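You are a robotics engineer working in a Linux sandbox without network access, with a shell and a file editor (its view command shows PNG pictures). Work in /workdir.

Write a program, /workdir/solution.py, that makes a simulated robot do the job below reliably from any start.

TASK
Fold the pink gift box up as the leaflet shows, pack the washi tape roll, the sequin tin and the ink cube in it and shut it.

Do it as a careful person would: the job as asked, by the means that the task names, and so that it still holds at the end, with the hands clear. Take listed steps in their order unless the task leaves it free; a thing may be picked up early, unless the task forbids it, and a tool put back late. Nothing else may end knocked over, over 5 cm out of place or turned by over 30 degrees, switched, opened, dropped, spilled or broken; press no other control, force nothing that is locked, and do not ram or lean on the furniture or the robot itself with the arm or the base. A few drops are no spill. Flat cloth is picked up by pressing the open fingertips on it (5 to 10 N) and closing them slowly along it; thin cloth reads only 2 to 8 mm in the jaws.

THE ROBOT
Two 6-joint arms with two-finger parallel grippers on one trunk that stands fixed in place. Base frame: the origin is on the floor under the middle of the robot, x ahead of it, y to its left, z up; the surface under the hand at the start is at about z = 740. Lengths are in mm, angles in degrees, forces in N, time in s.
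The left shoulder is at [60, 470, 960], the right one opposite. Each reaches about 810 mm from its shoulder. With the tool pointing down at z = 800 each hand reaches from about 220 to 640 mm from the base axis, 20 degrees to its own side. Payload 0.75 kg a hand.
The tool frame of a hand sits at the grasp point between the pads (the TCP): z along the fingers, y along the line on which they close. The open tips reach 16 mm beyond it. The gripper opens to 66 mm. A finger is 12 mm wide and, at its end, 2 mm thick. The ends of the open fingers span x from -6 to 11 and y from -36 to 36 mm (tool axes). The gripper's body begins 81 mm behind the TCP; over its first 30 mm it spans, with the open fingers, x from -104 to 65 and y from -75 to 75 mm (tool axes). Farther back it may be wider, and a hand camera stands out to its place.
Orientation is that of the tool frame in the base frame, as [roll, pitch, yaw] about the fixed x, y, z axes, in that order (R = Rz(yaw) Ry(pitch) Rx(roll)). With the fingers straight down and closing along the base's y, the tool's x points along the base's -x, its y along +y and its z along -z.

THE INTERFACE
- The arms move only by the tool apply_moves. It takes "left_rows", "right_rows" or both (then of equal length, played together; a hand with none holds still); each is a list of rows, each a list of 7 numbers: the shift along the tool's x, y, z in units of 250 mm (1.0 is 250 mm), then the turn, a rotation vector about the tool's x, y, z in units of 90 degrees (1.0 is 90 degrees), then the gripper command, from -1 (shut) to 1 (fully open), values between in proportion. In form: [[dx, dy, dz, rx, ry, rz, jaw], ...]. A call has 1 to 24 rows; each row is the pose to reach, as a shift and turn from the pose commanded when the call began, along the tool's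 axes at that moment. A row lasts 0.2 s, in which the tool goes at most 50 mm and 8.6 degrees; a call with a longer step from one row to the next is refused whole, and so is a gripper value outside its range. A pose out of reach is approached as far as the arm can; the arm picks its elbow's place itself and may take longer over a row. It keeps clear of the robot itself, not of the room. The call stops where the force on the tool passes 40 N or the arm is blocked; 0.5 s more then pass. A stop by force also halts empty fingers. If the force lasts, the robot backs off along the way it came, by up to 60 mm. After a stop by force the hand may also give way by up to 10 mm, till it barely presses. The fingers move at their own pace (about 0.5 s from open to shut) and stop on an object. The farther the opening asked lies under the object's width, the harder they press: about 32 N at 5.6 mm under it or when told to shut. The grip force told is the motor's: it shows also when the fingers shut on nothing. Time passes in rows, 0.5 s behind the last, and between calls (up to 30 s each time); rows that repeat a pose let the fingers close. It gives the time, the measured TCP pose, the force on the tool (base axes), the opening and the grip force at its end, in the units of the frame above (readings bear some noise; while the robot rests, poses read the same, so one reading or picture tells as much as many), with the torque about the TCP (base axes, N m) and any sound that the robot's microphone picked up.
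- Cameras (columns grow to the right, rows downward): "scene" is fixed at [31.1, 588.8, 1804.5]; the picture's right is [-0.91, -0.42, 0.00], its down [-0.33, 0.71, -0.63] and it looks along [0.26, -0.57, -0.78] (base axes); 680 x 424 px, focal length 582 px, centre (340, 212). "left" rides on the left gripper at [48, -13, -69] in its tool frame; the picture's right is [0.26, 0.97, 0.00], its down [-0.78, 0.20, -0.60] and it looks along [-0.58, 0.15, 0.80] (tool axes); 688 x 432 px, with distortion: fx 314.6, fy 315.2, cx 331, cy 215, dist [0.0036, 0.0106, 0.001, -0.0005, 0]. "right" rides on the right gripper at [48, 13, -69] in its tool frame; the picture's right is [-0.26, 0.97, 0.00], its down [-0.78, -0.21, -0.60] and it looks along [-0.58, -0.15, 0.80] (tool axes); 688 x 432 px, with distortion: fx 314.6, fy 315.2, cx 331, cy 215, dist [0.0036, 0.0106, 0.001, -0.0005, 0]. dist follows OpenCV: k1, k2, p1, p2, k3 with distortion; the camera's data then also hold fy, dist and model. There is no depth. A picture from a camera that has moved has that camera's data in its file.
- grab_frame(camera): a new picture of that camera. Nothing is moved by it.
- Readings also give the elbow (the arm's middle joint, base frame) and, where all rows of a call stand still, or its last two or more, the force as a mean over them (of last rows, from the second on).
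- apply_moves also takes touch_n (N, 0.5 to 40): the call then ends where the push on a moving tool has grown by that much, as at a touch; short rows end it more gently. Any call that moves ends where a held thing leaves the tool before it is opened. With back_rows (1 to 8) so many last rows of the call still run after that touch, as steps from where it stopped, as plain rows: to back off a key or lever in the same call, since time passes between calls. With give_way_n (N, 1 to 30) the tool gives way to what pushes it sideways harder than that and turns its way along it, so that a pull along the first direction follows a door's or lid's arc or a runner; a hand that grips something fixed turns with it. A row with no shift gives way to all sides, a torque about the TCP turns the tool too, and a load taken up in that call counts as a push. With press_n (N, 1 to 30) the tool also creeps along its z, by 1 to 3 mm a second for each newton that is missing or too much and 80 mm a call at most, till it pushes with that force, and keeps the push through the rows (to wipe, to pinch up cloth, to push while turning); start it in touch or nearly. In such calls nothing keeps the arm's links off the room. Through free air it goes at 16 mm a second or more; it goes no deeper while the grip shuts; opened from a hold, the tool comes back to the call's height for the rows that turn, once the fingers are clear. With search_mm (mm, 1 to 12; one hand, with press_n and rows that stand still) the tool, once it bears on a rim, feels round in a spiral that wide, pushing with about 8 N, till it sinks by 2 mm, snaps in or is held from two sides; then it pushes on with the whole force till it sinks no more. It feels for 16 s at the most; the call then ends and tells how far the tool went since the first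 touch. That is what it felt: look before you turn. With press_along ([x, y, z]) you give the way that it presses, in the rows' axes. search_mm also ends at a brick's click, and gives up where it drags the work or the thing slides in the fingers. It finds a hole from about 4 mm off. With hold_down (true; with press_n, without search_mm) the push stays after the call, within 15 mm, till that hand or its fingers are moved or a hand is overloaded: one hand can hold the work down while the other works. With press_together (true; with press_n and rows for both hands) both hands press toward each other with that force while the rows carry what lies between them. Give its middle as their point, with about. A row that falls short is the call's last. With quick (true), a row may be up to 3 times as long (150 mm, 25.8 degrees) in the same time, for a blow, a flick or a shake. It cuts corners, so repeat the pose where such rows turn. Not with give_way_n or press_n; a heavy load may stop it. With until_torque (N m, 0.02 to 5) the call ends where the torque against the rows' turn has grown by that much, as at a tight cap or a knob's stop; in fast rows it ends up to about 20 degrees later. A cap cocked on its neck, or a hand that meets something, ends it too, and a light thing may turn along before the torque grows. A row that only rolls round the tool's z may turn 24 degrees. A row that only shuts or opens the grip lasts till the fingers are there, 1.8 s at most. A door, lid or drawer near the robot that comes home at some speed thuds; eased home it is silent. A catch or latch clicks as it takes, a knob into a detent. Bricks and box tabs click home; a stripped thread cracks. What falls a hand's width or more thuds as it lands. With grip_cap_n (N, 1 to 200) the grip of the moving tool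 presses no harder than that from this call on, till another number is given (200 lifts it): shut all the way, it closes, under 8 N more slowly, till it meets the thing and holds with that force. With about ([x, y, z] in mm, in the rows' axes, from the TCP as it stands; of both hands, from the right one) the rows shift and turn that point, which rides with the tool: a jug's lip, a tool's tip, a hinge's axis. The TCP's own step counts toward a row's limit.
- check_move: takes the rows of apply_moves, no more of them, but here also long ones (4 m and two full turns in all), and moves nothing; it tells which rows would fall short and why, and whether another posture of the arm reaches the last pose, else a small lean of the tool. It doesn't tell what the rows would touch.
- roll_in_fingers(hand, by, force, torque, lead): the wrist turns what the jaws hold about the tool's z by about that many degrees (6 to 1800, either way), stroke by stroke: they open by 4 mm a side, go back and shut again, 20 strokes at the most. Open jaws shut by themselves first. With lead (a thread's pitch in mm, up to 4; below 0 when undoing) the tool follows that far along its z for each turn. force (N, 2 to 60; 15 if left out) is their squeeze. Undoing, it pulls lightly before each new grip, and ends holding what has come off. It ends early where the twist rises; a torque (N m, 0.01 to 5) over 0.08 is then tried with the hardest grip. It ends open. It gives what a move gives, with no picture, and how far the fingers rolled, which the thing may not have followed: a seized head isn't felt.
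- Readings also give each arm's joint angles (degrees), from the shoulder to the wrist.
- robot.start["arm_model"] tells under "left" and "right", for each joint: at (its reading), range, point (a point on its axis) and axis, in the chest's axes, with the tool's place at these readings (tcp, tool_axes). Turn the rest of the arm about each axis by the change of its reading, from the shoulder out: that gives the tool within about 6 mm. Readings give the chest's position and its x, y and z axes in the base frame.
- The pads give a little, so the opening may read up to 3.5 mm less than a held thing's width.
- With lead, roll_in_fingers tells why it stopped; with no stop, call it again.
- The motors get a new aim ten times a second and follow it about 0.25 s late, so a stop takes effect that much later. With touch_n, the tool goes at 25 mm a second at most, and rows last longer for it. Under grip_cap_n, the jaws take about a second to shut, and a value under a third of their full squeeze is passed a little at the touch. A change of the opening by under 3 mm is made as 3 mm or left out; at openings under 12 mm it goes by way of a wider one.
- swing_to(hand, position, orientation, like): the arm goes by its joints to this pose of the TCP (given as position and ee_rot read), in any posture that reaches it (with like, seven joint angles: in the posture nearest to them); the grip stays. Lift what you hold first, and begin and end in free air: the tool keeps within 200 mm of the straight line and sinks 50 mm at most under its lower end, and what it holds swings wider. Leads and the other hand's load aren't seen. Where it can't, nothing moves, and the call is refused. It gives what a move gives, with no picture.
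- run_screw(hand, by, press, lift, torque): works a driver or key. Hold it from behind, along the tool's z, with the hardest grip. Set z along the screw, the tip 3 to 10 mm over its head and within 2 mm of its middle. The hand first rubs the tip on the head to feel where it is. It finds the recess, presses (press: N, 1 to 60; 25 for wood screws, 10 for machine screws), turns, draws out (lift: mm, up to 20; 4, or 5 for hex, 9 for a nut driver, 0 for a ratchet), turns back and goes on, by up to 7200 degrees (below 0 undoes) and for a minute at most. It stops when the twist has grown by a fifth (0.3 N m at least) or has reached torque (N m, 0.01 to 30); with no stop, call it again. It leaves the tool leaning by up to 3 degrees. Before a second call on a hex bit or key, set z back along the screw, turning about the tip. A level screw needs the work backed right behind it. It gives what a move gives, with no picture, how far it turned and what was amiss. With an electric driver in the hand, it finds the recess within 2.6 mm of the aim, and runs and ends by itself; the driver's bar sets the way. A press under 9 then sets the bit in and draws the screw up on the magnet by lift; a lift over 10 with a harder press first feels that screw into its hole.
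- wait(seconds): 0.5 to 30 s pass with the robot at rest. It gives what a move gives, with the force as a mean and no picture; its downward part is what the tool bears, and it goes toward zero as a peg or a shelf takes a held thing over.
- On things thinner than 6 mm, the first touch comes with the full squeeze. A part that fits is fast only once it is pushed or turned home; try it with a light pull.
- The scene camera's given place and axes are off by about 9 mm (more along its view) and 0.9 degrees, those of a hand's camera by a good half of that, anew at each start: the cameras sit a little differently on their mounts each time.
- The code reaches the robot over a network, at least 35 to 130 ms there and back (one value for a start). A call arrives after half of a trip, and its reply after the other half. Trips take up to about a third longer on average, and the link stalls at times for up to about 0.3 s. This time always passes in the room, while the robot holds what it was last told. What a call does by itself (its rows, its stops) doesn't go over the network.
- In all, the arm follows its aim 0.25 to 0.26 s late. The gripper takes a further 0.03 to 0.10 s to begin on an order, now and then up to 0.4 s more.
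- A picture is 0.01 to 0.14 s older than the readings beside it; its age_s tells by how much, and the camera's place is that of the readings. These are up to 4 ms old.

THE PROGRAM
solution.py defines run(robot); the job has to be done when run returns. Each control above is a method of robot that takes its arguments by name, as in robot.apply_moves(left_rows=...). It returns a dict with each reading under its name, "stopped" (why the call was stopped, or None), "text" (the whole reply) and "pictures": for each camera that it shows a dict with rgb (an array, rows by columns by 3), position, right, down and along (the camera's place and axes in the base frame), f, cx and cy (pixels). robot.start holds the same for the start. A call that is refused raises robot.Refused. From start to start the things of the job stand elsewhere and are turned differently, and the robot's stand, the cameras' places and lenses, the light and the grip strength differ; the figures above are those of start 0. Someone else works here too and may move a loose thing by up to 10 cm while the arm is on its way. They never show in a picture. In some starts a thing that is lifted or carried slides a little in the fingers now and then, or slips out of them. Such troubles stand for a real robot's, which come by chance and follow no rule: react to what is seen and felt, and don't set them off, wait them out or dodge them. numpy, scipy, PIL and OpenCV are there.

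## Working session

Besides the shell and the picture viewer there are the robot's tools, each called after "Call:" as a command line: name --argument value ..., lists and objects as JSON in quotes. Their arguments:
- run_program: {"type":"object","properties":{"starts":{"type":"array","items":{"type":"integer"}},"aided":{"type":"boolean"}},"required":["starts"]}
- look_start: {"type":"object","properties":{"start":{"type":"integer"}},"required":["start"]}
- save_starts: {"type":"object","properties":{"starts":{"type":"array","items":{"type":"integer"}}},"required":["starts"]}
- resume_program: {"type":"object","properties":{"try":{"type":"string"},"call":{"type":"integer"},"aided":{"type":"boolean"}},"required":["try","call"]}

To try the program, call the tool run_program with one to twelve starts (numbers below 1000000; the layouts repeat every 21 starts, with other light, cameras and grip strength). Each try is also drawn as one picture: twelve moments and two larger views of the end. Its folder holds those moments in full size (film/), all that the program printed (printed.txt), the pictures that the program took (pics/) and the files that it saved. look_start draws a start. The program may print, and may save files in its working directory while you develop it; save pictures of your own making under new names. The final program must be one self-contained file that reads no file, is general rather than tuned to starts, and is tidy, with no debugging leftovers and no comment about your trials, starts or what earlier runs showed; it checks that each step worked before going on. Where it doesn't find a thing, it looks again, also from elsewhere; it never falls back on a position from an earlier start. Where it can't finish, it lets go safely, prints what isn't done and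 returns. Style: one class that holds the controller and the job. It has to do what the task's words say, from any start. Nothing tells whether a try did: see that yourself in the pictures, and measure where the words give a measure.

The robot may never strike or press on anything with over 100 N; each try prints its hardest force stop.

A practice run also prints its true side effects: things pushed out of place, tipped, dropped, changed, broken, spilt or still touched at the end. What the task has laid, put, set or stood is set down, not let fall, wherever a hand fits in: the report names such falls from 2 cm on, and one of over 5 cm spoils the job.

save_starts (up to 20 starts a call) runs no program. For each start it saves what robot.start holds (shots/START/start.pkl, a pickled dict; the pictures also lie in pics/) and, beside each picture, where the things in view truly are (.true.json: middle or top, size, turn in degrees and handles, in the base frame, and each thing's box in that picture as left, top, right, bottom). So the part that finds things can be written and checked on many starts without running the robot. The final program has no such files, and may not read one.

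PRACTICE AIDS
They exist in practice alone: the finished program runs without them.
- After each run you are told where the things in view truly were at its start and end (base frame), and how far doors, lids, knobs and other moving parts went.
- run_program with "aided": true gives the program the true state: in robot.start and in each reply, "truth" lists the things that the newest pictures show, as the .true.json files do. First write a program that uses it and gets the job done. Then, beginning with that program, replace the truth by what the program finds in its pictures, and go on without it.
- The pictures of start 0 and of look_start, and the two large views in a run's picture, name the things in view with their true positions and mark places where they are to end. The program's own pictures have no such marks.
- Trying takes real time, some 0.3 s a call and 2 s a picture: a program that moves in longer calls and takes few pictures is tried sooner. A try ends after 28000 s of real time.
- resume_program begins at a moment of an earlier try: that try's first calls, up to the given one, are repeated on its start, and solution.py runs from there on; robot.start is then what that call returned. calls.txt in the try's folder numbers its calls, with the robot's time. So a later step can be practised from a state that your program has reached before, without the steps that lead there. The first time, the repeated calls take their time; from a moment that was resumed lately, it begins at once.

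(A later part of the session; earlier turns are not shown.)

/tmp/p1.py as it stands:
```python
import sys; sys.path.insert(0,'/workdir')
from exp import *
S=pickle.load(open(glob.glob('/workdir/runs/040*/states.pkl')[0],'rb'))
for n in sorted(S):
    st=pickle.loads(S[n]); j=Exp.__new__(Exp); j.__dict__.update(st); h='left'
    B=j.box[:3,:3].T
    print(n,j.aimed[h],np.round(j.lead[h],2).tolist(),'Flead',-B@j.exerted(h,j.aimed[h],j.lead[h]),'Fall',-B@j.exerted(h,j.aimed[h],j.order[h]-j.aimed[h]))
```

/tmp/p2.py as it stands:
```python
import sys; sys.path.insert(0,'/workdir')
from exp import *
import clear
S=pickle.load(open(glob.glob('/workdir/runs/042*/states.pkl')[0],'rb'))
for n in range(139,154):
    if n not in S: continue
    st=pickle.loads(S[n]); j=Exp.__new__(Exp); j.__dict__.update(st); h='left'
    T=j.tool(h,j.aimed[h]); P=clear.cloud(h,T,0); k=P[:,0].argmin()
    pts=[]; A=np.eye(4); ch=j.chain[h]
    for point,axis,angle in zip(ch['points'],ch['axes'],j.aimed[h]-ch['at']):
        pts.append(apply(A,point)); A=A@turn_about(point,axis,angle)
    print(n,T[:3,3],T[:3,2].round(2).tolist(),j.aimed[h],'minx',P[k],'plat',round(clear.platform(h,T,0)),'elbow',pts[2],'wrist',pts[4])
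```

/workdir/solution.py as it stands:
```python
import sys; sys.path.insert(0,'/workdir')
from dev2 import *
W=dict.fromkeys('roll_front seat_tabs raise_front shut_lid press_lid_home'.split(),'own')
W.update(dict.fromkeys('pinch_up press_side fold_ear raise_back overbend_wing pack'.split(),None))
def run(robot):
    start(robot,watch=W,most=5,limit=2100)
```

```bash
cd /workdir && sed -n 400,790p p2.py
```

```text
                views = [self.box_view(*view, distance) for view in zip(hands, headings)]
                if self.fit(views, creases) or self.fit(views, creases, lost=True):
                    return
            except Failed as failure:
                print(f"Trying to look at the box: {failure}.")
                self.back_off()
            creases = CREASES
        raise Failed("the box was not found again")

    def glance(self, hand):
        """Check the box's place with a hand that is still looking at it; fails if the box was moved."""
        before = self.box
        if not self.fit([self.look(hand)]) or gap(before, self.box)[0] > 12:
            raise Failed("the box has moved")

    # ------------------------------------------------------------ places on the card

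    def panel(self, name, angles=None):
        return self.box @ panel_poses({**self.angles, **(angles or {})})[name]

    def crease(self, name, along, angles=None):
        """A frame on a crease: x along it, y to the panel as it lay flat, z the way it folds."""
        parent, point, axis, _ = PANELS[name]
        return self.panel(parent, angles) @ pose(
            np.r_[point, CARD / 2] + along * np.abs(axis), np.transpose([axis, np.cross(Z, axis), Z]))

    def holding(self, C, angle, reach, slant, back, off=0.0):
        """The tool pose that holds a panel from its edge, the tips so far from the crease."""
        along = np.sign(C[:3, 0] @ back) * X
        R = tool_axes(-Y * cos(slant) - along * sin(slant), Z, along)
        return C @ pose(R=rot(X, angle)) @ finger_at(R, (0, reach + 5 * abs(sin(slant)), off))

    def touching(self, name, angles, R, spot, clear=0.0, sides=(-1, 1)):
        """The tool pose at which the shut fingers, their tips over a spot of a panel, touch its outside."""
        P = self.panel(name, angles)
        finger = finger_points(sides) @ (P[:3, :3].T @ R).T
        finger += np.r_[spot, 0] - finger[0]
        depth = finger[beyond(name, finger) <= 0, 2].max()
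        return finger_at(R, apply(P, np.r_[spot, -depth - clear]))

    def on_floor(self, hand, y, lean, *places):
        """The tool, in the box frame, with its shut fingers on the floor or the flat lid; and a posture above it."""
        return self.choose(
            hand, [finger_at(aim(-SIGN[hand] * 82, lean, SIGN[hand] * roll), (0, y, 3.5)) for roll in (90, -90)],
            lambda T: [backed(self.box @ T, 75)] + [box @ T for box in (self.box, *places)])

    def pin(self, hand, y, push=20):
        """Pin the floor to the table, and let the other hand check that the box is still in place."""
        T, posture = self.on_floor(hand, y, 30)
        T = self.box @ T
        self.approach(hand, posture, 0, backed(T, 8), 2)
        self.move(speed=50, **{hand: [T] + 3 * [Stop(T, -push * Z)] + [Stop(T, -push * Z, firm=(push, push + 3))]})
        self.glance(OTHER[hand])

    def bring(self, place):
        """Drag the box to a place in short pulls, with one hand on its floor and one on its lid."""
        def ways(box):
            return {hand: (box @ T - self.tool(hand))[:3, 3] * (1, 1, 0) for hand, T in holds.items()}

        def travels():
            return {hand: np.linalg.norm((goal @ T - self.box @ T)[:2, 3]) for hand, T in holds.items()}

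        def pressed(hand, T, force=0):
            return Stop(T, force - push[hand] * Z, firm=(push[hand], push[hand] + 6))

        goal, holds, pull = on_table(*place), {}, dict.fromkeys(HANDS, 4.0)
        for hand, y in (("left", 0), ("right", -190)):
            holds[hand], posture = self.on_floor(hand, y, 20, goal)
            self.swing(hand, posture, 0)
        push = {hand: 9 + 7 * travel / sum(travels().values()) for hand, travel in travels().items()}
        self.move(**{hand: [backed(self.box @ T, 8)] for hand, T in holds.items()})
        self.move(speed=40, rest=2, **{hand: [pressed(hand, self.box @ T, -4 * Z)._replace(firm=(15, 22))]
                                       for hand, T in holds.items()})
        holds = {hand: pose(apply(inv(self.box), self.tool(hand)[:3, 3]), T[:3, :3]) for hand, T in holds.items()}
        for _ in range(24):
            farthest = max(travels().values())
            if farthest < 4:
                break
            following = blend(self.box, goal, min(12 / farthest, 1))
            wanted, self.aimed = ways(following), dict(self.q)
            self.move(speed=40, **{hand: [pressed(hand, following @ holds[hand], unit(way) * min(
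                pull[hand], 1.2 * np.linalg.norm(way) + 2))] for hand, way in wanted.items()})
            short = ways(following)
            for hand in HANDS:
                pull[hand] = np.clip(pull[hand] + 0.2 * short[hand] @ unit(wanted[hand]), 0, 12)
            span = (following @ (holds["left"] - holds["right"]))[:3, 3]
            yaw = np.degrees(np.cross(span, short["right"] - short["left"])[2] / (span @ span))
            self.box = on_table(*place_of(following) + (0, 0, yaw))
            self.box = shifted(self.box, -sum(ways(self.box).values()) / 2)
        self.aimed = dict(self.q)
        self.move(speed=80, **{hand: [Stop(self.tool(hand), -push[hand] * Z), self.tool(hand),
                                      backed(self.tool(hand), 80)] for hand in HANDS})

    # ------------------------------------------------------------ sides, ears and front wall

    def pinch_up(self, name, tries):
        """Raise a side or the inner wall off the table between a fingertip behind its crease and one on its edge.

        The first pinch only eases the crease, so that the next one takes the edge higher up the finger.
        """
        if name == "rim":
            along, width, behind, lean, back, first, most = 0, 49.5, 5, 0, X, 36, 44
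        else:
            along, width, behind, lean, back, first, most = 35, 45, 7, 20, Y, 20, 54
        start = min(self.angles[name] + (self.angles["inner"] if name == "rim" else 0), 15)
        tilt, squeeze = min(58 - start, most) if name in self.eased else first, (12, 12, 15, 10)[tries % 4]
        C = self.crease(name, along)
        back, heel, wide = C[:3, :3].T @ self.box[:3, :3] @ back, np.array([0, -behind, CARD / 2]), width + behind

        def at(angle, out=0.0, height=0.0):
            span = rot(X, angle) @ (0, width, -CARD / 2) - heel
            slant = np.interp(angle, (30, 56), (lean, min(lean, 6)))
            R = tool_axes(np.cross(unit(span), X) * cos(slant) - np.sign(back[0]) * X * sin(slant), span, back)
            finger = (8 if lean else 3, -np.sign(R[:, 1] @ span) * np.linalg.norm(span) / 2, TIP)
            return C @ placed(R, finger, heel + (0, out, height + width * max(-sin(angle), 0)))

        def pressed(angle, push, out=0.0):
            T, force = at(angle, out), -push * C[:3, 2]
            bearing = heel + np.interp(angle, (-3, 0, 3), (wide, 0.35 * wide, 0)) * Y
            twist = np.cross(apply(C, bearing) - T[:3, 3], force) + np.clip(angle, 0, 20) * 6 * C[:3, 0]
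            return Stop(T, np.r_[force, twist], firm=(push + 6, push + 12) if push > 10 else None)

        self.swing("left", self.posture("left", at(-1, 2, 60), at(0), at(tilt)), wide + 4, at(-1, 2, 7))
        self.settle("left", at(-1, 2, 4), 0.8)
        self.glance("right")
        self.move(speed=25, left=[pressed(-1, 3, 2), pressed(0, 15, 2)])
        self.move(jaw={"left": 0}, rest=2, options={"grip_cap_n": squeeze}, left=[pressed(0, 15, 0.5)])
        C = shifted(C, (self.tool("left") - at(0))[:3, 3] * (1, 1, 0))
        for angles in np.array_split(np.linspace(1.5, tilt, int(tilt / 1.8)), int(tilt / 16)):
            self.move(speed=80, left=[pressed(a, 15, np.interp(a, (0, 30, 55), (0, 1, -2))) for a in angles])
            if self.opening("left") < width - 10:
                raise Failed("the edge slipped from the fingers")
        self.wait(4)
        self.eased.add(name)
        rest = max(0.62 * (start + tilt - 11) - start, 0)
        self.angles[name] += rest
        self.move(speed=90, left=[pressed(a, 10) for a in np.linspace(tilt, rest + 4, 4)])
        self.move(speed=90, rest=2, jaw={"left": self.opening("left") + 6}, left=[at(rest, 2, 1)])
        self.move(speed=90, left=[at(rest, 2, 8), Stop(at(max(rest - 8, 0), 0, 65), jaw=wide + 12)])

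    def stand_side(self, name, width=45):
        """Take a half-raised side between the fingers and turn it past upright."""
        C, start = self.crease(name, 42), self.angles[name]
        steep = np.clip(start + 25, 68, 90)
        depth = min((width * sin(start) - 3) / sin(steep), width - 21)
        wide = min(depth * np.tan(np.radians(steep - start)) + 22, 60)

        def around(slant, angle, opening, clear=0.0):
            turn = steep - angle
            return Stop(self.holding(C, steep, width * cos(turn) - depth, slant, Y,
                                     opening / 2 - width * sin(turn) - CARD / 2 - clear), jaw=opening)

        def held(slant, angle):
            return self.holding(C, angle, width - depth, slant, Y)

        def path_for(way):
            return [backed(around(way[0], start, wide, 9).pose, depth + 18), held(way[0], steep), held(*way)]

        (slant, top), posture = self.choose("left", [(s, top) for s in range(-8, 49, 8) for top in (120, 110)],
                                            path_for, lambda way: 3 * abs(way[0] - 8) - 15 * way[1])
        first = around(slant, start, wide, 9)
        self.approach("left", posture, wide, backed(first.pose, depth + 8))
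        way = [around(slant, a, depth * np.tan(np.radians(steep - a)) + CARD) for a in np.linspace(start, steep, 4)]
        self.move(speed=50, rest=3, left=[first] + way[:-1] + [way[-1]._replace(jaw=0)])
        self.move(speed=110, rest=12, left=[Stop(held(slant, a), -2 * Z) for a in np.linspace(steep, top, 6)])
        self.angles[name] = 0.6 * (top - 11)
        self.move(speed=110, left=[held(slant, a) for a in np.linspace(top, 76, 5)]
                  + [Stop(held(slant, 76), jaw=30), backed(held(slant, 76), depth + 35)])

    def press_side(self, name, top):
        """Push a standing side in to an angle; from nearly down on the floor it springs back upright.

        One finger pushes; the other hooks the side's edge, so that the first cannot slide to the crease.
        """
        self.pin("right", -30)
        start, sx = self.angles[name], np.sign(PANELS[name][1][0])

        def at(R, angle, force=0.0, clear=0.0, opening=13):
            outward = R[:, 1] * np.sign(R[:, 1] @ self.box[:3, 0]) * sx
            T = self.touching(name, {name: angle}, R, (sx * 114.5, 35), clear, [np.sign(R[:, 1] @ outward)])
            return Stop(shifted(T, -outward * opening / 2), force * self.panel(name, {name: angle})[:3, 2], opening)

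        R, posture = self.choose("left", [self.box[:3, :3] @ aim(-90, 30, roll) for roll in (90, -90)], lambda R: [
            shifted(at(R, start).pose, 45 * Z), at(R, start).pose, at(R, top).pose])
        first = at(R, start, 0, 10, 32)
        self.approach("left", posture, first.jaw, shifted(first.pose, 20 * Z), 2)
        self.move(speed=60, left=[first] + [
            at(R, a, np.interp(a - start, (0, 10, 60), (0, 2, 5)), 0, 13 if a > 100 else 24)
            for a in np.linspace(start, min(top, 135), 8)])
        if top > 135:
            for angle, force in zip(np.r_[np.linspace(135, top, 4)[1:], top, top], range(10, 20 + top - 155, 3)):
                self.move(speed=40, rest=2, left=[at(R, angle, force)])
                if (at(R, top).pose - self.tool("left"))[:3, 3] @ self.panel(name, {name: top})[:3, 2] < 1:
                    break
            self.wait(5)
            self.angles.update({name: sprung_back(top) - 3, **{e: -30 for e in EARS if PANELS[e][0] == name}})
        else:
            self.settle("left", at(R, top, 0, 0, 24).pose, 1)
        last = at(R, 90, 0, 8, 32)
        self.move(speed=80, left=[at(R, a, 0, 0, 13 if a > 125 else 26) for a in np.linspace(top, 95, 6)]
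                  + [last, shifted(last.pose, 45 * Z)])
        self.withdraw("right")

    def fold_ear(self, name, top):
        """Sweep an ear in with one finger and squeeze it towards its wall with the other."""
        sx, sy = np.sign(PANELS[name][3][0])
        hand = "left" if sy > 0 else "right"
        self.pin(OTHER[hand], 15 * sy)
        start, wall = self.angles[name], PANELS[name][0]

        def at(bearing, angle, force=0.0, clear=0.0):
            R = self.box[:3, :3] @ aim(np.degrees(np.arctan2(-sy * sin(bearing), -sx * cos(bearing))), 52)
            side = np.sign(R[:, 1] @ self.box[:3, 0]) * sx
            outward, opening = side * R[:, 1], np.interp(angle, (0, 50), (14, 48))
            spot = sx * 92, sy * np.interp(angle, (-30, 0), (120, 107))
            if angle > 100:
                finger = apply(self.touching(name, {name: angle}, R, spot, 0, [-side]), finger_points([0]))
                for opening in np.arange(12, 60, 0.25):
                    other = apply(inv(self.panel(wall)), finger + opening * outward)
                    if not ((beyond(wall, other) <= 1.5) & (other[:, 2] > 0)).any():
                        break
                opening += np.interp(angle, (90, 115, 157), (5, 1, -1.5))
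            push = force * self.panel(name, {name: angle})[:3, 2]
            push -= np.interp(angle, (105, 125), (0, 1)) * (push @ outward) * outward
            T = self.touching(name, {name: angle}, R, spot, clear, [-side])
            return Stop(shifted(T, outward * opening / 2), push, opening)

        def path_for(bearing):
            first = at(bearing, start, 0, 8).pose
            return [shifted(first, 65 * Z), first] + [at(bearing, a).pose for a in (20, 65, top) if a > start]

        bearing, posture = self.choose(hand, range(80, 121, 10), path_for, lambda bearing: 4 * abs(bearing - 90))
        first = at(bearing, start, 0, 8)
        self.approach(hand, posture, first.jaw, first.pose, 2)
        for part in (np.linspace(start, 50, 8), np.linspace(60, 110, 6), np.linspace(118, top, 5)):
            if part[-1] > start:
                self.move(speed=60, **{hand: [at(bearing, a, 1 + a / 50) for a in part if a >= start]})
        self.settle(hand, at(bearing, top).pose, 1.5)
        self.wait(5)
        self.angles[name] = sprung_back(top)
        way = [at(bearing, a, f) for a, f in zip(np.linspace(top, 75, 6), np.linspace(3.5, 0, 6))]
        self.move(speed=80, **{hand: way + [shifted(way[-1].pose, 60 * Z)]})
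        self.withdraw(OTHER[hand])

    def across_front(self, lean):
        return self.box[:3, :3] @ tool_axes(-Z * cos(lean) - Y * sin(lean), Y * cos(lean) - Z * sin(lean), -X)

    def under_front(self, name, angles, reach, lean, opening, force, clear=0.0):
        """The inner finger against the outside of the front or the inner wall, so far from its crease."""
        R = self.across_front(lean)
        T = self.touching(name, angles, R, (0, PANELS[name][1][1] + reach), clear)
        T = shifted(T, Z * max(0, TABLE_Z + 2 - apply(T, finger_points())[:, 2].min()))
        outward = R[:, 1] * np.sign(R[:, 1] @ self.box[:3, 1])
        return Stop(shifted(T, outward * opening / 2), force * self.panel(name, angles)[:3, 2], opening)

    def raise_front(self):
        """Bend the front wall's own crease, pushing far from it: under the inner wall, or high on the wall itself."""
        self.pin("right", -40, 18)
        front, roll = self.angles["front"], self.angles["rim"] + self.angles["inner"]
        if front < 12:
            way = [self.under_front("inner", {"front": a, "rim": 0, "inner": roll + min(a / 4, 8)}, 28 + a / 18,
                                    np.interp(a, (30, 86), (52, 35)), 0, 0.5 + a / 45) for a in np.linspace(0, 86, 8)]
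        else:
            way = [self.under_front("front", {"front": a}, 38, 52, 0, a / 30) for a in np.linspace(front, 90, 7)]
        outside = shifted(way[0].pose, self.box[:3, :3] @ (0, 26, 2))
        self.approach("left", self.posture("left", shifted(outside, 50 * Z), way[0].pose, way[-1].pose), 0, outside)
        self.move(speed=60, left=way)
        self.wait(4)
        self.angles["front"] = 48
        self.move(speed=90, left=[stop.pose for stop in way[:2:-1]] + [backed(way[3].pose, 60)])
        self.withdraw("right")

    def roll_front(self):
        """Stand the front wall up and roll the inner wall down over the ears.

        The push starts close to the inner wall's crease and wipes away from it, so that the rim bends first.
        """
        self.pin("right", -35, 18)
        front, start, B = self.angles["front"], self.angles["rim"] + self.angles["inner"], self.box[:3, :3]

        def shape(front, roll):
            roll = max(roll, start)
            rim = np.clip(roll - np.interp(start, (10, 30, 100), (18, 30, 70)), 0, 90)
            return {"front": front, "rim": rim, "inner": roll - rim}

        def pushing(front, roll, *how):
            return self.under_front("inner", shape(front, roll), *how)

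        def astride(front, roll, reach, force, spare, clear=0.0):
            angles = shape(front, roll)
            tip = apply(self.panel("inner", angles), (0, 123.3 + reach, -clear))
            local = apply(inv(self.panel("front", angles)), tip)
            R, opening = self.across_front(90 - front), local[2] + spare
            return Stop(finger_at(R, tip, -np.sign(R[:, 1] @ B[:, 1]) * opening / 2),
                        B @ (0, spare / 3 * (force > 0), -force), opening)

        if start > 60:
            outside = astride(front, start, 30, 0, 12, 14)
            rising = [astride(a, start, 30, 0, 0, 4) for a in np.linspace(front, 90, 4)]
        else:
            outside = pushing(front, start, 9, np.interp(front, (45, 90), (50, 36)), 40, 0, 10)
            rising = [pushing(a, start + a / 10 - 4, 9, np.interp(a, (45, 90), (50, 36)), 40, a / 18 - 1.5)
                      for a in np.linspace(front, 90, 4)]
            rising += [pushing(90, *p) for p in ((start + 35, 12, 30, 42, 8), (85, 17, 18, 46, 8), (105, 24, 6, 50, 6))]
        down = [astride(90, *p) for p in ((122, 30, 4, 6), (138, 29, 4, 2), (152, 28, 3, 0))]
        self.approach("left", self.posture("left", backed(outside.pose, 50), rising[-1].pose, down[-1].pose),
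                      outside.jaw, outside.pose)
        for part in [rising[:4]] + [[stop] for stop in rising[4:] + down]:
            self.move(speed=70, free=False, left=part)
        self.load["left"], self.clicks = np.zeros(6), 0
        self.anchor("left")
        self.seat_tabs()

    def on_front(self, y, z):
        return finger_at(self.across_front(0), apply(self.box, (0, y, z)))

    def press_front_home(self):
        """Go astride the standing front wall once more and seat its tabs."""
        self.pin("right", -35, 18)
        self.approach("left", self.posture("left", self.on_front(60, 90), self.on_front(60, 14)), 40,
                      self.on_front(60, 58))
        self.seat_tabs()

    def seat_tabs(self):
        """Squeeze the inner wall against the front wall and push its tabs down into their slots."""
        at, B, pin = self.on_front, self.box[:3, :3], self.tool("right")
        self.move(speed=50, left=[Stop(at(60, 20), jaw=31), at(60, 14)])
        self.settle("left", at(60, 12), 1.5)
        self.move(speed=50, rest=6, options={"grip_cap_n": 20},
                  left=[Stop(at(62, 12), jaw=26), Stop(at(66, 12), jaw=0)])
        for push in (6, 12, 18):
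            if self.opening("left") < 10.5:
                break
            self.move(speed=50, rest=3, left=[Stop(at(67, 12), B @ (0, push, 0))],
                      right=[Stop(pin, B @ (0, -0.7 * push, -22))])
        if self.opening("left") > 13:
            raise Failed("the inner wall did not close")
        self.angles.update(front=90, rim=90, inner=90)
        for push in (22, 30):
            if self.clicks < 2:
                self.move(speed=50, rest=5, left=[Stop(at(68, 12), B @ (0, 3, -push), firm=(push, push + 2))])
        self.move(speed=50, left=[at(68, 9)], right=[Stop(pin, -18 * Z)])
        self.move(speed=80, options=FULL_GRIP, left=[Stop(at(66, 12), jaw=24), at(66, 58)])
        if self.clicks < 2:
            self.move(speed=80, left=[Stop(at(66, 56), jaw=0)])
            self.settle("left", at(66, 54), 1.5)
            self.move(speed=50, rest=3, left=[at(66, 50), Stop(at(66, 49), -10 * Z, firm=(14, 18))])
        self.move(left=[at(66, 54), at(66, 90)])
        self.withdraw("right")

    # ------------------------------------------------------------ back wall, wings and flap

    def take_front(self):
        """Take the box by its double front wall with the left hand."""
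        T = self.box @ finger_at(tool_axes(X * sin(38) - Z * cos(38), Y, -X), (0, 68, 20))
        above = shifted(T, 34 * Z)
        self.approach("left", self.posture("left", shifted(T, 80 * Z), T), 32, above)
        self.move(speed=70, left=[T])
        self.settle("left", T, 1.5)
        self.shut_on("left", T)
        if not 4 < self.opening("left") < 14:
            raise Failed("the front wall was missed")
        self.handle = inv(self.box) @ self.tool("left")

    def let_go_of_front(self):
        T = self.box @ self.handle
        self.handle = None
        self.move(speed=90, left=[T, Stop(T, jaw=26), shifted(T, 70 * Z)])

    def slide_to(self, place):
        """Slide the box by its front wall to a place and hold it down there."""
        if self.handle is None:
            self.take_front()
        goal = on_table(*place)
        self.move(speed=60, left=[blend(self.box, goal, u) @ self.handle for u in np.linspace(0, 1, 5)])
        self.box = goal
        self.settle("left", goal @ self.handle, 1.5)
        self.move(left=[Stop(goal @ self.handle, -12 * Z)])
        if self.opening("left") < 4:
            raise Failed("the front wall slipped from the fingers")

    def raise_back(self):
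        """Tip the box till its lid can be taken, set it down again and lift the back wall upright."""
        goal, shares = on_table(410, 0, 0), np.linspace(0, 1, 16)

        def tipped(angle):
            return self.box @ turn_about(np.array([0, 73, 0.0]), X, -angle)

        def held(slant, box, back, lid, flap, out=0.0):
            C = self.crease("flap", -10, {"back": back, "lid": lid})
            return backed(box @ inv(self.box) @ self.holding(C, flap, 13, slant, -X), out)
```

```bash
cd /workdir && sed -n 790,1170p p2.py
```

```text
            return backed(box @ inv(self.box) @ self.holding(C, flap, 13, slant, -X), out)

        slant, posture = self.choose("right", range(0, 41, 10), lambda s: [
            held(s, tipped(15), -3, 0, 17, 60), held(s, tipped(15), -3, 0, 17), held(s, goal, 91, 22, -13)])
        first = held(slant, tipped(15), -3, 0, 17)
        self.move(speed=60, left=[tipped(15 * u) @ self.handle for u in shares[::5]])
        self.approach("right", posture, 50, first, 2)
        self.shut_on("right", first, 3)
        self.move(left=[tipped(15 - 15 * u) @ self.handle for u in shares],
                  right=[held(slant, tipped(15 - 15 * u), 28 * u - 3, 10 * u, 17 - 14 * u) for u in shares])
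        places = [blend(self.box, goal, u) for u in shares]
        self.move(left=[Stop(box @ self.handle, -4 * Z) for box in places],
                  right=[held(slant, box, 25 + 45 * u, 10 + 4 * u, 3 - 8 * u) for box, u in zip(places, shares)])
        self.box = goal
        self.angles.update(back=44, lid=8)
        self.slide_to(place_of(goal))
        self.move(speed=110, right=[held(slant, goal, 70 + 21 * u, 14 + 8 * u, -5 - 8 * u) for u in shares[::5]])
        self.wait(5)
        self.move(speed=110, right=[held(slant, goal, 91 - 43 * u, 22 - 16 * u, 13 * u - 13) for u in shares[::3]]
                  + [Stop(held(slant, goal, 48, 6, 0), jaw=40), held(slant, goal, 48, 6, 0, 55)])

    def turn_leaf(self, name, along, reach, back, slants, top, give=0):
        """Take a wing or the flap of the raised lid and turn it in, while the lid's creases give way so far."""
        start, rest = self.angles[name], sprung_back(top)

        def held(slant, angle, out=0.0):
            share = np.clip((angle - rest) / (top - rest), 0, 1)
            C = self.crease(name, along, {crease: self.angles[crease] - give * share for crease in LID})
            return backed(self.holding(C, angle, reach, slant, back), out)

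        slant, posture = self.choose("right", slants, lambda s: [held(s, start, 55)] + [
            held(s, a) for a in np.linspace(start, top, 6)])
        self.approach("right", posture, 30, held(slant, start))
        self.shut_on("right", held(slant, start), 3)
        for part in np.array_split(np.linspace(start, top, 16), 2):
            self.move(speed=110, right=[held(slant, a) for a in part])
        self.wait(5)
        self.angles[name] = rest
        self.move(speed=110, right=[held(slant, a) for a in np.linspace(top, rest, 6)]
                  + [Stop(held(slant, rest), jaw=22), held(slant, rest, 60)])

    def overbend_wing(self, name, top, width=37):
        """Hold a standing wing between its edge and its crease and turn it so far that it springs back upright."""
        C, start, rest = self.crease(name, -205), self.angles[name], sprung_back(top)

        def held(angle, out=0.0):
            return backed(self.holding(C, angle - 95, -11, 68, -Y, width / 2 - 1), out)

        self.approach("right", self.posture("right", held(start, 55), held(start), held(top)), width + 22, held(start))
        self.move(rest=5, options={"grip_cap_n": 14}, right=[Stop(held(start), jaw=0)])
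        for part in np.array_split(np.linspace(start, top, 12), 3):
            if self.opening("right") < width - 12:
                raise Failed("the wing slipped from the fingers")
            self.move(speed=90, right=[held(a) for a in part])
        self.wait(5)
        self.angles[name] = rest
        self.move(speed=90, right=[held(a) for a in np.linspace(top, rest, 5)])
        self.move(right=[Stop(held(rest), jaw=width + 22), held(rest, 55)], jaw={"right": width})

    # ------------------------------------------------------------ packing

    def in_box(self, place):
        return apply(inv(self.box), np.r_[place[:2], TABLE_Z])[:2]

    def spot_thing(self, view, name):
        """Where a picture shows a thing standing: its place, and whether that is in the box."""
        for level in (CARD, 0.0):
            place = find_thing(view, self.camera(view), THINGS[name], level)
            if place is not None and (np.abs(self.in_box(place)) < (78, 68)).all() == (level > 0):
                return place, level > 0
        return None, False

    def search(self, name):
        """Look over the table and into the box for a thing: its place, whether it is inside, and the picture."""
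        for x, y, heading, distance in ((430, -320, 85, 330), (330, -320, 85, 280), (570, -310, 30, 280),
                                        (300, -190, 70, 350), (540, -170, 45, 350), (430, -440, -50, 350),
                                        (*self.box[:2, 3], 60, 300), (540, 40, 55, 350), (300, 40, 75, 350)):
            view = self.look_at("right", np.array([x, y, TABLE_Z + 10]), heading, 12, distance)
            place, inside = self.spot_thing(view, name)
            if place is not None:
                return place, inside, view
        raise Failed(f"the {name} was not found")

    def crowding(self, view, place, heading):
        """The share of the open fingers' landing places that a picture shows to be taken."""
        spots = [(x, side * y, 10) for x in (-8, 0, 8) for y in (30, 37, 44) for side in (-1, 1)]
        pixels = project(view, apply(inv(self.camera(view)) @ on_table(*place[:2], heading), spots))
        return np.mean((sample(view["saturation"], pixels) > 0.25) * (sample(view["shown"], pixels) > 0.5))

    def free_spot(self, name):
        """The thing's own spot on the floor, or the nearest one that leaves room for it and the fingers."""
        thing = THINGS[name]
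        spots = np.array([thing.spot] + [(x, y) for x in range(-34, 35, 4) for y in range(-24, 33, 4)], float)
        room = np.full(len(spots), 4.0)
        for other, there in self.packed.items():
            for x, radius in ((0, thing.width / 2), (thing.width / 2 + 8, 8), (-thing.width / 2 - 8, 8)):
                apart = np.linalg.norm(spots + (x, 0) - there, axis=1) - radius - THINGS[other].width / 2
                room = np.minimum(room, apart)
        return spots[np.argmax(room - 0.01 * np.linalg.norm(spots - thing.spot, axis=1))]

    def room_from_card(self, T, opening):
        """How far the right hand at a pose is from the card, its fingertips left aside."""
        spheres = np.delete(hand_spheres("right", opening), (0, 6), 0)
        middles = apply(inv(self.box) @ T, spheres[:, :3])
        return (card_distance(panel_poses(self.angles), middles) - spheres[:, 3]).min()

    def set_down(self, name, T):
        """Carry the held thing to a pose of the tool, lower it till it stands and let it go."""
        self.swing("right", self.posture("right", shifted(T, 60 * Z), T), 0)
        self.settle("right", shifted(T, 55 * Z), 1.5)
        if not self.holds(name):
            raise Failed(f"the {name} slipped from the fingers")
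        self.move(speed=50, right=[shifted(T, 4 * Z), Stop(shifted(T, -Z), -3 * Z)])
        self.carrying, wide = False, min(self.opening("right") + 11, 66)
        self.move(speed=70, right=[Stop(T, jaw=wide - 8), Stop(T, jaw=wide), T, shifted(T, 70 * Z)])

    def holds(self, name):
        return abs(self.opening("right") + 2 - THINGS[name].width) < 7

    def pack(self, name):
        """Take a thing from where it stands and set it down on its spot on the box's floor."""
        thing, spot = THINGS[name], self.free_spot(name)
        wide = min(thing.width + 20, 66)
        self.park("left")
        place, inside, view = self.search(name)
        if inside and self.tries[f"pack the {name}"] > 2:
            self.packed[name] = self.in_box(place)
            return

        def grasp(heading, lean):
            return finger_at(aim(heading, lean), apply(on_table(*place[:2], heading), (2, 0, 6 + CARD * inside)))

        def laid(lean):
            return self.box @ finger_at(aim(90, lean), np.r_[spot, CARD + 6] + 2 * Y)

        def path_for(way):
            T, L = grasp(*way), laid(way[1])
            return [backed(T, 55), T, shifted(T, 150 * Z), shifted(L, 120 * Z), L]

        def penalty(way):
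            towards_leaflet = max(place[0] + 38 * abs(sin(way[0])) - 595, 0)
            room = min(self.room_from_card(shifted(grasp(*way), lift * Z), wide) for lift in (0, 45))
            return (12 * way[1] + 2 * abs(way[0] - natural) + 20 * towards_leaflet + 50 * max(8 - room, 0)
                    + 1500 * self.crowding(view, place, way[0]) * (not inside))

        natural = np.degrees(np.arctan2(place[1] + 470, place[0] - 60)) + 15
        turns = (place[2] - natural) % 90 - np.array([0, 90]) if thing.square else np.arange(-60, 61, 20)
        (heading, lean), posture = self.choose(
            "right", [(natural + turn, lean) for turn in turns for lean in (12, 20, 28, 36)], path_for, penalty)
        self.swing("right", posture, 66)
        near, inside = self.spot_thing(self.look("right"), name)
        if near is None or np.linalg.norm((near - place)[:2]) > 20:
            raise Failed(f"the {name} has moved")
        heading += (near[2] - place[2] + 45) % 90 - 45 if thing.square else 0
        place = near
        T = grasp(heading, lean)
        self.move(right=[Stop(shifted(T, 26 * Z), jaw=wide)])
        self.settle("right", shifted(T, 26 * Z), 1.5)
        self.move(speed=60, right=[T])
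        self.settle("right", T, 1.5)
        self.shut_on("right", T)
        if not self.holds(name):
            raise Failed(f"the {name} was missed")
        self.carrying = True
        try:
            self.move(right=[shifted(T, 45 * Z)])
            self.set_down(name, laid(lean))
        except Failed:
            if self.carrying and self.holds(name):
                self.set_down(name, T)
            raise
        self.take_stock()

    def take_stock(self):
        """Look into the box for the things that stand in it."""
        view = self.look_at("right", apply(self.box, (0, 0, 10)), place_of(self.box)[2] + 70, 0, 250)
        for name in THINGS:
            place, inside = self.spot_thing(view, name)
            if inside:
                self.packed[name] = self.in_box(place)

    # ------------------------------------------------------------ shutting

    def at_rim(self, y, z):
        return self.box @ finger_at(aim(-90, 45), (0, y, z))

    def pushing_lid(self, back, lid, clear=0.0):
        """The tool pose at which the shut fingers touch the lid's outside."""
        lean = np.interp(back + lid, (60, 120, 180), (55, 48, 40))
        reach = np.interp(back + lid, (60, 120, 150), (115, 95, 78))
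        return self.touching("lid", {"back": back, "lid": lid}, self.box[:3, :3] @ aim(85, lean, 90),
                             (0, -116.6 - reach), clear)

    def astride_lid(self, lid, flap):
        """The tool pose with one finger on the lid and one on the outside of its flap."""
        angles = {"back": 90, "lid": lid, "flap": flap}
        P = self.panel("lid", angles)
        lower = apply(inv(P) @ self.panel("flap", angles), (0, -275.8, 0))
        span = np.array([0, np.sqrt(42 ** 2 - lower[2] ** 2), -lower[2]])
        return P @ finger_at(tool_axes(np.cross(X, span), span, -X), lower + span / 2)

    def pressing_lid(self, lid):
        R = self.box[:3, :3] @ aim(-90, 8, -90)
        return finger_at(R, apply(self.panel("lid", {"back": 90, "lid": lid}), (0, -214, 0)),
                         -30 * np.sign(R[:, 1] @ self.box[:3, 1]))

    def behind_back(self, clear):
        return self.box @ finger_at(aim(90, 45), (0, -77 - clear, 33))

    def shut_lid(self):
        """Swing the lid over, bend its flap in above the rim and press the lid home."""
        back, lid, flap, inward = self.angles["back"], self.angles["lid"], self.angles["flap"], -self.box[:3, 1]
        rim, astride, behind = self.at_rim, self.astride_lid, self.behind_back
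        self.approach("left", self.posture("left", rim(65, 110), rim(61, 52)), 0, rim(65, 58), 1)
        self.move(speed=40, left=[rim(65, 52), Stop(rim(65, 52), -12 * Z)])
        way = [self.pushing_lid(b, a) for b, a in ((back, lid), (60, 12), (78, 17), (90, 36), (90, 48), (90, 58))
               if b + a >= back + lid]
        first = self.pushing_lid(back, lid, 22)
        self.swing("right", self.posture("right", shifted(first, 30 * inward + 80 * Z), first, *way), 0,
                   shifted(first, 30 * inward), first)
        for T in way:
            self.move(speed=60, right=[T])
        self.angles.update(back=90, lid=58)
        self.move(speed=60, left=[rim(65, 52), rim(70, 60), rim(110, 90)])
        self.approach("left", self.posture("left", backed(astride(58, flap), 40), astride(78, 105)), 42,
                      backed(astride(58, flap), 10))
        self.move(speed=50, left=[astride(58, flap), Stop(astride(66, flap), -Z)])
        self.angles.update(lid=66)
        self.move(right=[self.pushing_lid(90, 58, 20)])
        self.approach("right", self.posture("right", shifted(behind(25), 30 * Z), behind(0)), 60, behind(10))
        self.move(speed=40, right=[behind(0)])
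        self.settle("right", behind(0), 1.5)
        self.move(speed=30, rest=2, left=[astride(68, 85), Stop(astride(70, 105), 2 * inward)])
        self.settle("left", astride(70, 105), 1.5)
        self.move(speed=30, rest=2, left=[Stop(astride(78, 102), 2 * inward - 2 * Z)])
        self.move(speed=50, left=[Stop(self.pressing_lid(78), -2 * Z, 60)])
        self.move(speed=40, rest=3, left=[Stop(self.pressing_lid(90), -5 * Z)], right=[behind(0), behind(4)])
        self.wait(5)
        self.move(speed=60, left=[self.pressing_lid(90), shifted(self.pressing_lid(90), 90 * Z)], right=[behind(50)])
        self.angles.update(back=88, lid=90, flap=88)

    def press_lid_home(self):
        """Press the lid, with its flap tucked in, down level with the rim."""
        def at(z):
            return self.box @ finger_at(aim(-90, 20, 90), (0, 35, z))

        above = at(58 + 107 * sin(max(180 - self.angles["back"] - self.angles["lid"], 0)))
        self.approach("left", self.posture("left", backed(above, 40), at(46)), 0, above)
        self.move(speed=30, rest=2, left=[at(52), Stop(at(47), -3 * Z)])
        self.settle("left", at(46.5), 1)
        self.wait(4)
        self.move(speed=50, left=[at(50), at(110)])
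        self.angles.update(back=88, lid=92)

    # ------------------------------------------------------------ the order of the work

    def is_at(self, place, *within):
        return (np.abs(place_of(self.box) - place) < within).all()

    def wall_steps(self):
        """The unfinished steps up to the locked front wall, as (title, creases it may move, action)."""
        def at(span, title, *step):
            move, (x, y, yaw) = f"move the box to {title}", place_of(self.box)
            there = span[0] < x < span[1] and abs(y - 48) < 15 and abs(yaw - 5) < 5
            if there or self.tries[move] > self.tries[title] + 1:
                return title, *step
            return move, (), lambda: self.bring((np.clip(x, span[0] + 14, span[1] - 14), 48, 5))

        a, spans = self.angles, {"near": FOR_NEAR, "far": FOR_FAR}
        if not any(a[ear] > 45 for ear in EARS):
            for side in SIDES:
                title = f"lift the {side}"
                if a[side] < 17:
                    yield at(FOR_BOTH, title, [side], lambda: self.pinch_up(side, self.tries[title]))
            for side in reversed(SIDES):
                title, span = f"square the {side}", spans[side.split()[0]]
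                if a[side] < 48:
                    yield at(span, f"stand the {side} up", [side], lambda: self.stand_side(side))
                if a[side] < 88.5 - self.tries[title]:
                    yield at(span, title, [side] + [ear for ear in EARS if PANELS[ear][0] == side],
                             lambda: self.press_side(side, min(155 + 3 * self.tries[title], 164)))
        if a["front"] < 60:
            for ear in EARS:
                title = f"fold the {ear} in"
                if a[ear] < 86 - 2 * self.tries[title] and a["front"] < 10:
                    yield at(spans[ear.split()[0]], title, [ear],
                             lambda: self.fold_ear(ear, min(157 + 3 * self.tries[title], 163)))
            title = "lift the inner wall"
            if a["front"] < 10 and a["rim"] + a["inner"] < 13:
                yield at(FOR_ANY, title, ["rim"], lambda: self.pinch_up("rim", self.tries[title]))
            for side in SIDES:
                title = f"push the {side} upright"
                if a[side] < 88.5 - self.tries[title] and self.tries[title] < 3:
                    yield at(FOR_ANY, title, [side], lambda: self.press_side(side, 97))
        if a["front"] < 32:
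            yield at(FOR_ANY, "raise the front wall", FRONT, self.raise_front)
        if a["front"] < 80 or a["rim"] + a["inner"] < 150:
            yield at(FOR_ANY, "roll the front wall over", FRONT, self.roll_front)
        yield "seat the tabs", FRONT, self.press_front_home

    def lid_steps(self):
        """The unfinished steps from the back wall to the shut lid."""
        def at(place, title, *step):
            if self.handle is None or not self.is_at(place, 10, 10, 4):
                return f"slide the box to {title}", LID, lambda: self.slide_to(place)
            return title, *step

        a = self.angles
        if a["back"] + a["lid"] < 20:
            yield at((415, 60, 0), "raise the back wall", LID, self.raise_back)
        if a["back"] + a["lid"] < 70:
            for wing in WINGS:
                if a[wing] < 55:
                    yield at(FOR_WINGS, f"fold the {wing} in", [wing],
                             lambda: self.turn_leaf(wing, -205, 15, -Y, (55,), 122))
            for wing in WINGS:
                title = f"square the {wing}"
                if a[wing] < 86 - 2 * self.tries[title]:
                    yield at(FOR_WINGS, title, [wing],
                             lambda: self.overbend_wing(wing, min(158 + 3 * self.tries[title], 164)))
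            if a["flap"] < 45:
                yield at(FOR_FLAP, "fold the flap in", [*LID, "flap"],
                         lambda: self.turn_leaf("flap", -10, 14, -X, range(10, 41, 10), 112, 12))
        if a["back"] + a["lid"] < 164:
            if not self.is_at(FOR_PACKING, 15, 15, 7):
                yield "slide the box to pack it", LID, lambda: self.slide_to(FOR_PACKING)
            if self.handle is not None:
                yield "let go of the box", LID, self.let_go_of_front
            for name in THINGS:
                if name not in self.packed:
                    yield f"pack the {name}", (), lambda: self.pack(name)
            yield "shut the lid", [*LID, "flap"], self.shut_lid
        if not self.tries["press the lid home"] or a["back"] + a["lid"] < 178 - self.tries["press the lid home"]:
            yield "press the lid home", LID, self.press_lid_home

    def next_step(self):
        a = self.angles
        standing = a["front"] > 78 and a["rim"] + a["inner"] > 140
        self.locked |= standing and (self.clicks >= 2 or self.tries["seat the tabs"] >= 3)
        return next(self.lid_steps() if self.locked else self.wall_steps(), None)

    def take(self, title, creases, action):
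        """Do one step, then look at what came of it."""
        try:
            action()
        except Failed as failure:
            print(f"Trying to {title}: {failure}.")
            self.back_off()
        self.tries[title] += 1
        self.observe(creases)

    def work(self):
        title = "find the box"
        try:
            if self.box is None:
                self.survey()
                self.observe()
            while step := self.next_step():
                title = step[0]
                if self.tries[title] >= 9:
                    raise Failed("it did not work in nine tries")
                self.take(*step)
            print("The box is folded, packed and shut.")
        except Failed as failure:
            print(f"Not done: {title}, and the steps after it ({failure}).")
            self.back_off()
        for hand in HANDS:
            try:
                self.park(hand)
            except Failed as failure:
                print(f"The {hand} hand could not be parked ({failure}).")


def run(robot):
    GiftBoxJob(robot).work()
```

```bash
cd /workdir && cp main.py solution.py && cp main.py main_087.py && cp p1.py p1_087.py && cp p2.py p2_087.py
```

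```text
(no output)
```

Call:
run_program --starts '[160,161,162,163,164,165,166,167,168,169,170,171]'

```text
start 160: the program ran to its end; ended at 1498 s after 712 calls; force stops 0; side effects: none; picture: runs/087_start160/film.png
truly, at the start (base frame, mm): pink gift box middle [448.0, 29.0, 741.0], turned 174.0 degrees; washi tape roll middle [319.0, -336.0, 750.0], turned -54.0 degrees; pink gift box inside top [448.0, 27.0, 743.0], turned 174.0 degrees; sequin tin middle [412.0, -323.0, 750.0], turned -83.0 degrees; ink cube middle [514.0, -377.0, 750.0], turned -109.0 degrees; pink gift box right back ear middle [335.0, -54.0, 741.0], turned to 0.0 degrees (shut 90.0, open 0.0); pink gift box right side middle [344.0, 39.0, 741.0], turned to 0.0 degrees (shut 90.0, open 0.0); pink gift box right lid wing middle [335.0, -147.0, 741.0], turned to 0.0 degrees (shut 90.0, open 0.0); pink gift box back wall middle [438.0, -65.0, 741.0], turned to -0.0 degrees (shut 90.0, open 0.0); price board middle [409.0, -487.0, 777.0], turned -90.0 degrees; ball nut middle [329.0, -455.0, 752.0], turned -90.0 degrees; pink gift box right front ear middle [354.0, 135.0, 741.0], turned to -0.0 degrees (shut 90.0, open 0.0); pink gift box lid middle [429.0, -154.0, 741.0], turned to 0.0 degrees (shut 90.0, open 0.0); header sign middle [489.0, -487.0, 779.0], turned -90.0 degrees; ball nut middle [329.0, -519.0, 752.0], turned -90.0 degrees; stand post middle [574.0, -452.0, 835.0], turned -90.0 degrees
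truly, at the end (base frame, mm): pink gift box middle [393.0, 35.0, 741.0], turned 169.0 degrees; pink gift box inside top [393.0, 33.0, 743.0], turned 169.0 degrees; pink gift box right front ear middle [354.0, 112.0, 764.0], turned to 89.6 degrees (shut 90.0, open 0.0); ball nut middle [329.0, -455.0, 752.0], turned -90.0 degrees; pink gift box wall top middle [406.0, 102.0, 787.0], turned to 84.3 degrees (shut 90.0, open 0.0); price board middle [409.0, -487.0, 777.0], turned -90.0 degrees; pink gift box front wall middle [407.0, 105.0, 764.0], turned to 89.4 degrees (shut 90.0, open 0.0); pink gift box inner wall middle [406.0, 98.0, 765.0], turned to 94.7 degrees (shut 90.0, open 0.0); pink gift box lid flap middle [405.0, 94.0, 762.0], turned to 84.2 degrees (shut 90.0, open 0.0); header sign middle [489.0, -487.0, 779.0], turned -90.0 degrees; pink gift box right side middle [313.0, 50.0, 764.0], turned to 89.9 degrees (shut 90.0, open 0.0); ball nut middle [329.0, -519.0, 752.0], turned -90.0 degrees; pink gift box right lid wing middle [318.0, 44.0, 766.0], turned to 95.5 degrees (shut 90.0, open 0.0); pink gift box lid middle [392.0, 28.0, 783.0], turned to 95.4 degrees (shut 90.0, open 0.0); stand post middle [574.0, -452.0, 835.0], turned -92.0 degrees; pink gift box back wall middle [380.0, -37.0, 764.0], turned to 87.4 degrees (shut 90.0, open 0.0)
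truly, parts that move: pink gift box right back ear turns from 90 (shut) to 0 (open) degrees: 0 at the start, -72.9 to 160.3 on the way, 89.4 at the end; pink gift box right side turns from 90 (shut) to 0 (open) degrees: 0 at the start, 0 to 159 on the way, 89.9 at the end; pink gift box right lid wing turns from 90 (shut) to 0 (open) degrees: 0 at the start, 0 to 162.2 on the way, 95.5 at the end; pink gift box back wall turns from 90 (shut) to 0 (open) degrees: -0 at the start, -0.8 to 90.7 on the way, 87.4 at the end; pink gift box right front ear turns from 90 (shut) to 0 (open) degrees: -0 at the start, -68.1 to 159.6 on the way, 89.6 at the end; pink gift box lid turns from 90 (shut) to 0 (open) degrees: 0 at the start, -0.1 to 95.4 on the way, 95.4 at the end; pink gift box lid flap turns from 90 (shut) to 0 (open) degrees: 0 at the start, -11.6 to 107.9 on the way, 84.2 at the end; pink gift box front wall turns from 90 (shut) to 0 (open) degrees: -0 at the start, -0.7 to 90.8 on the way, 89.4 at the end
Trying to lift the near side: the edge slipped from the fingers.
The box is folded, packed and shut.

start 161: the program ran to its end; ended at 1390 s after 694 calls; force stops 0; side effects: none; picture: runs/087_start161/film.png
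truly, at the start (base frame, mm): pink gift box middle [447.0, 39.0, 741.0], turned 175.0 degrees; washi tape roll middle [357.0, -304.0, 750.0], turned -119.0 degrees; pink gift box inside top [446.0, 37.0, 743.0], turned 175.0 degrees; sequin tin middle [533.0, -312.0, 750.0], turned -74.0 degrees; ink cube middle [664.0, -264.0, 750.0], turned -110.0 degrees; price board middle [459.0, -437.0, 777.0], turned -90.0 degrees; ball nut middle [379.0, -405.0, 752.0], turned -90.0 degrees; ball nut middle [379.0, -469.0, 752.0], turned -90.0 degrees; header sign middle [539.0, -437.0, 779.0], turned -90.0 degrees; stand post middle [624.0, -402.0, 835.0], turned -90.0 degrees; pink gift box lid flap middle [425.0, -228.0, 741.0], turned to 0.0 degrees (shut 90.0, open 0.0); parts holder middle [542.0, -437.0, 752.0], turned -90.0 degrees; pink gift box right side middle [343.0, 47.0, 741.0], turned to 0.0 degrees (shut 90.0, open 0.0); stand post middle [624.0, -472.0, 835.0], turned -90.0 degrees; pink gift box right back ear middle [336.0, -46.0, 741.0], turned to 0.0 degrees (shut 90.0, open 0.0); pink gift box right front ear middle [351.0, 144.0, 741.0], turned to -0.0 degrees (shut 90.0, open 0.0)
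truly, at the end (base frame, mm): pink gift box middle [387.0, 43.0, 741.0], turned 168.0 degrees; pink gift box inside top [386.0, 41.0, 743.0], turned 168.0 degrees; ball nut middle [379.0, -405.0, 752.0], turned -90.0 degrees; pink gift box wall top middle [401.0, 110.0, 786.0], turned to 92.5 degrees (shut 90.0, open 0.0); price board middle [459.0, -437.0, 777.0], turned -90.0 degrees; pink gift box front wall middle [402.0, 113.0, 764.0], turned to 89.4 degrees (shut 90.0, open 0.0); pink gift box inner wall middle [400.0, 106.0, 764.0], turned to 86.6 degrees (shut 90.0, open 0.0); pink gift box lid flap middle [399.0, 102.0, 762.0], turned to 84.2 degrees (shut 90.0, open 0.0); ball nut middle [379.0, -469.0, 752.0], turned -90.0 degrees; pink gift box right side middle [307.0, 60.0, 764.0], turned to 89.8 degrees (shut 90.0, open 0.0); pink gift box right lid wing middle [313.0, 53.0, 766.0], turned to 100.6 degrees (shut 90.0, open 0.0); pink gift box lid middle [385.0, 36.0, 783.0], turned to 95.4 degrees (shut 90.0, open 0.0); header sign middle [539.0, -438.0, 779.0], turned -90.0 degrees; pink gift box back wall middle [372.0, -28.0, 764.0], turned to 87.4 degrees (shut 90.0, open 0.0); parts holder middle [542.0, -437.0, 752.0], turned -90.0 degrees; pink gift box right back ear middle [318.0, -12.0, 764.0], turned to 89.4 degrees (shut 90.0, open 0.0)
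truly, parts that move: pink gift box lid flap turns from 90 (shut) to 0 (open) degrees: 0 at the start, -14.2 to 107.9 on the way, 84.2 at the end; pink gift box right side turns from 90 (shut) to 0 (open) degrees: 0 at the start, 0 to 157 on the way, 89.8 at the end; pink gift box right back ear turns from 90 (shut) to 0 (open) degrees: 0 at the start, -66.8 to 159.7 on the way, 89.4 at the end; pink gift box right front ear turns from 90 (shut) to 0 (open) degrees: -0 at the start, -59.4 to 157.8 on the way, 89.6 at the end; pink gift box right lid wing turns from 90 (shut) to 0 (open) degrees: 0 at the start, -0.6 to 172 on the way, 100.6 at the end; pink gift box lid turns from 90 (shut) to 0 (open) degrees: 0 at the start, -0.2 to 95.4 on the way, 95.4 at the end; pink gift box left lid wing turns from 90 (shut) to 0 (open) degrees: 0 at the start, 0 to 166.5 on the way, 97.8 at the end; pink gift box front wall turns from 90 (shut) to 0 (open) degrees: -0 at the start, -0.8 to 90.8 on the way, 89.4 at the end
The box is folded, packed and shut.

start 162: the program ran to its end; ended at 1363 s after 643 calls; force stops 0; side effects: none; picture: runs/087_start162/film.png
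truly, at the start (base frame, mm): pink gift box middle [462.0, 56.0, 741.0], turned -180.0 degrees; washi tape roll middle [394.0, -350.0, 750.0], turned -88.0 degrees; pink gift box inside top [462.0, 54.0, 743.0], turned -180.0 degrees; sequin tin middle [530.0, -359.0, 750.0], turned -53.0 degrees; ink cube middle [456.0, -278.0, 750.0], turned -109.0 degrees; pink gift box right back ear middle [358.0, -38.0, 741.0], turned to 0.0 degrees (shut 90.0, open 0.0); pink gift box right side middle [358.0, 55.0, 741.0], turned to 0.0 degrees (shut 90.0, open 0.0); pink gift box right lid wing middle [368.0, -131.0, 741.0], turned to 0.0 degrees (shut 90.0, open 0.0); pink gift box back wall middle [462.0, -39.0, 741.0], turned to -0.0 degrees (shut 90.0, open 0.0); pink gift box right front ear middle [358.0, 152.0, 741.0], turned to -0.0 degrees (shut 90.0, open 0.0); pink gift box lid middle [462.0, -128.0, 741.0], turned to 0.0 degrees (shut 90.0, open 0.0); price board middle [459.0, -487.0, 777.0], turned -90.0 degrees; stand post middle [624.0, -452.0, 835.0], turned -90.0 degrees; header sign middle [539.0, -487.0, 779.0], turned -90.0 degrees; ball nut middle [379.0, -455.0, 752.0], turned -90.0 degrees; pink gift box front wall middle [462.0, 150.0, 741.0], turned to -0.0 degrees (shut 90.0, open 0.0)
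truly, at the end (base frame, mm): pink gift box middle [387.0, 37.0, 741.0], turned 169.0 degrees; pink gift box inside top [386.0, 35.0, 743.0], turned 169.0 degrees; pink gift box wall top middle [400.0, 104.0, 787.0], turned to 83.5 degrees (shut 90.0, open 0.0); ball nut middle [379.0, -455.0, 752.0], turned -90.0 degrees; pink gift box front wall middle [400.0, 107.0, 764.0], turned to 89.4 degrees (shut 90.0, open 0.0); pink gift box inner wall middle [399.0, 100.0, 765.0], turned to 95.5 degrees (shut 90.0, open 0.0); pink gift box lid flap middle [398.0, 96.0, 762.0], turned to 84.2 degrees (shut 90.0, open 0.0); price board middle [459.0, -487.0, 777.0], turned -90.0 degrees; pink gift box right side middle [307.0, 52.0, 764.0], turned to 91.3 degrees (shut 90.0, open 0.0); pink gift box right lid wing middle [312.0, 46.0, 766.0], turned to 95.4 degrees (shut 90.0, open 0.0); ball nut middle [379.0, -519.0, 752.0], turned -90.0 degrees; pink gift box lid middle [385.0, 30.0, 783.0], turned to 95.4 degrees (shut 90.0, open 0.0); pink gift box back wall middle [373.0, -34.0, 764.0], turned to 87.4 degrees (shut 90.0, open 0.0); pink gift box right back ear middle [319.0, -20.0, 763.0], turned to 89.5 degrees (shut 90.0, open 0.0); header sign middle [539.0, -487.0, 779.0], turned -90.0 degrees; pink gift box left side middle [467.0, 22.0, 764.0], turned to 90.2 degrees (shut 90.0, open 0.0)
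truly, parts that move: pink gift box right back ear turns from 90 (shut) to 0 (open) degrees: 0 at the start, -64.1 to 159.4 on the way, 89.5 at the end; pink gift box right side turns from 90 (shut) to 0 (open) degrees: 0 at the start, 0 to 156.2 on the way, 91.3 at the end; pink gift box right lid wing turns from 90 (shut) to 0 (open) degrees: 0 at the start, 0 to 162 on the way, 95.4 at the end; pink gift box back wall turns from 90 (shut) to 0 (open) degrees: -0 at the start, -0.8 to 90.7 on the way, 87.4 at the end; pink gift box right front ear turns from 90 (shut) to 0 (open) degrees: -0 at the start, -57.1 to 160.6 on the way, 89.6 at the end; pink gift box lid turns from 90 (shut) to 0 (open) degrees: 0 at the start, -0.2 to 95.4 on the way, 95.4 at the end; pink gift box front wall turns from 90 (shut) to 0 (open) degrees: -0 at the start, -1 to 90.8 on the way, 89.4 at the end; pink gift box lid flap turns from 90 (shut) to 0 (open) degrees: 0 at the start, -12.9 to 119.5 on the way, 84.2 at the end
The box is folded, packed and shut.

start 163: the program ran to its end; ended at 1308 s after 647 calls; force stops 0; side effects: none; picture: runs/087_start163/film.png
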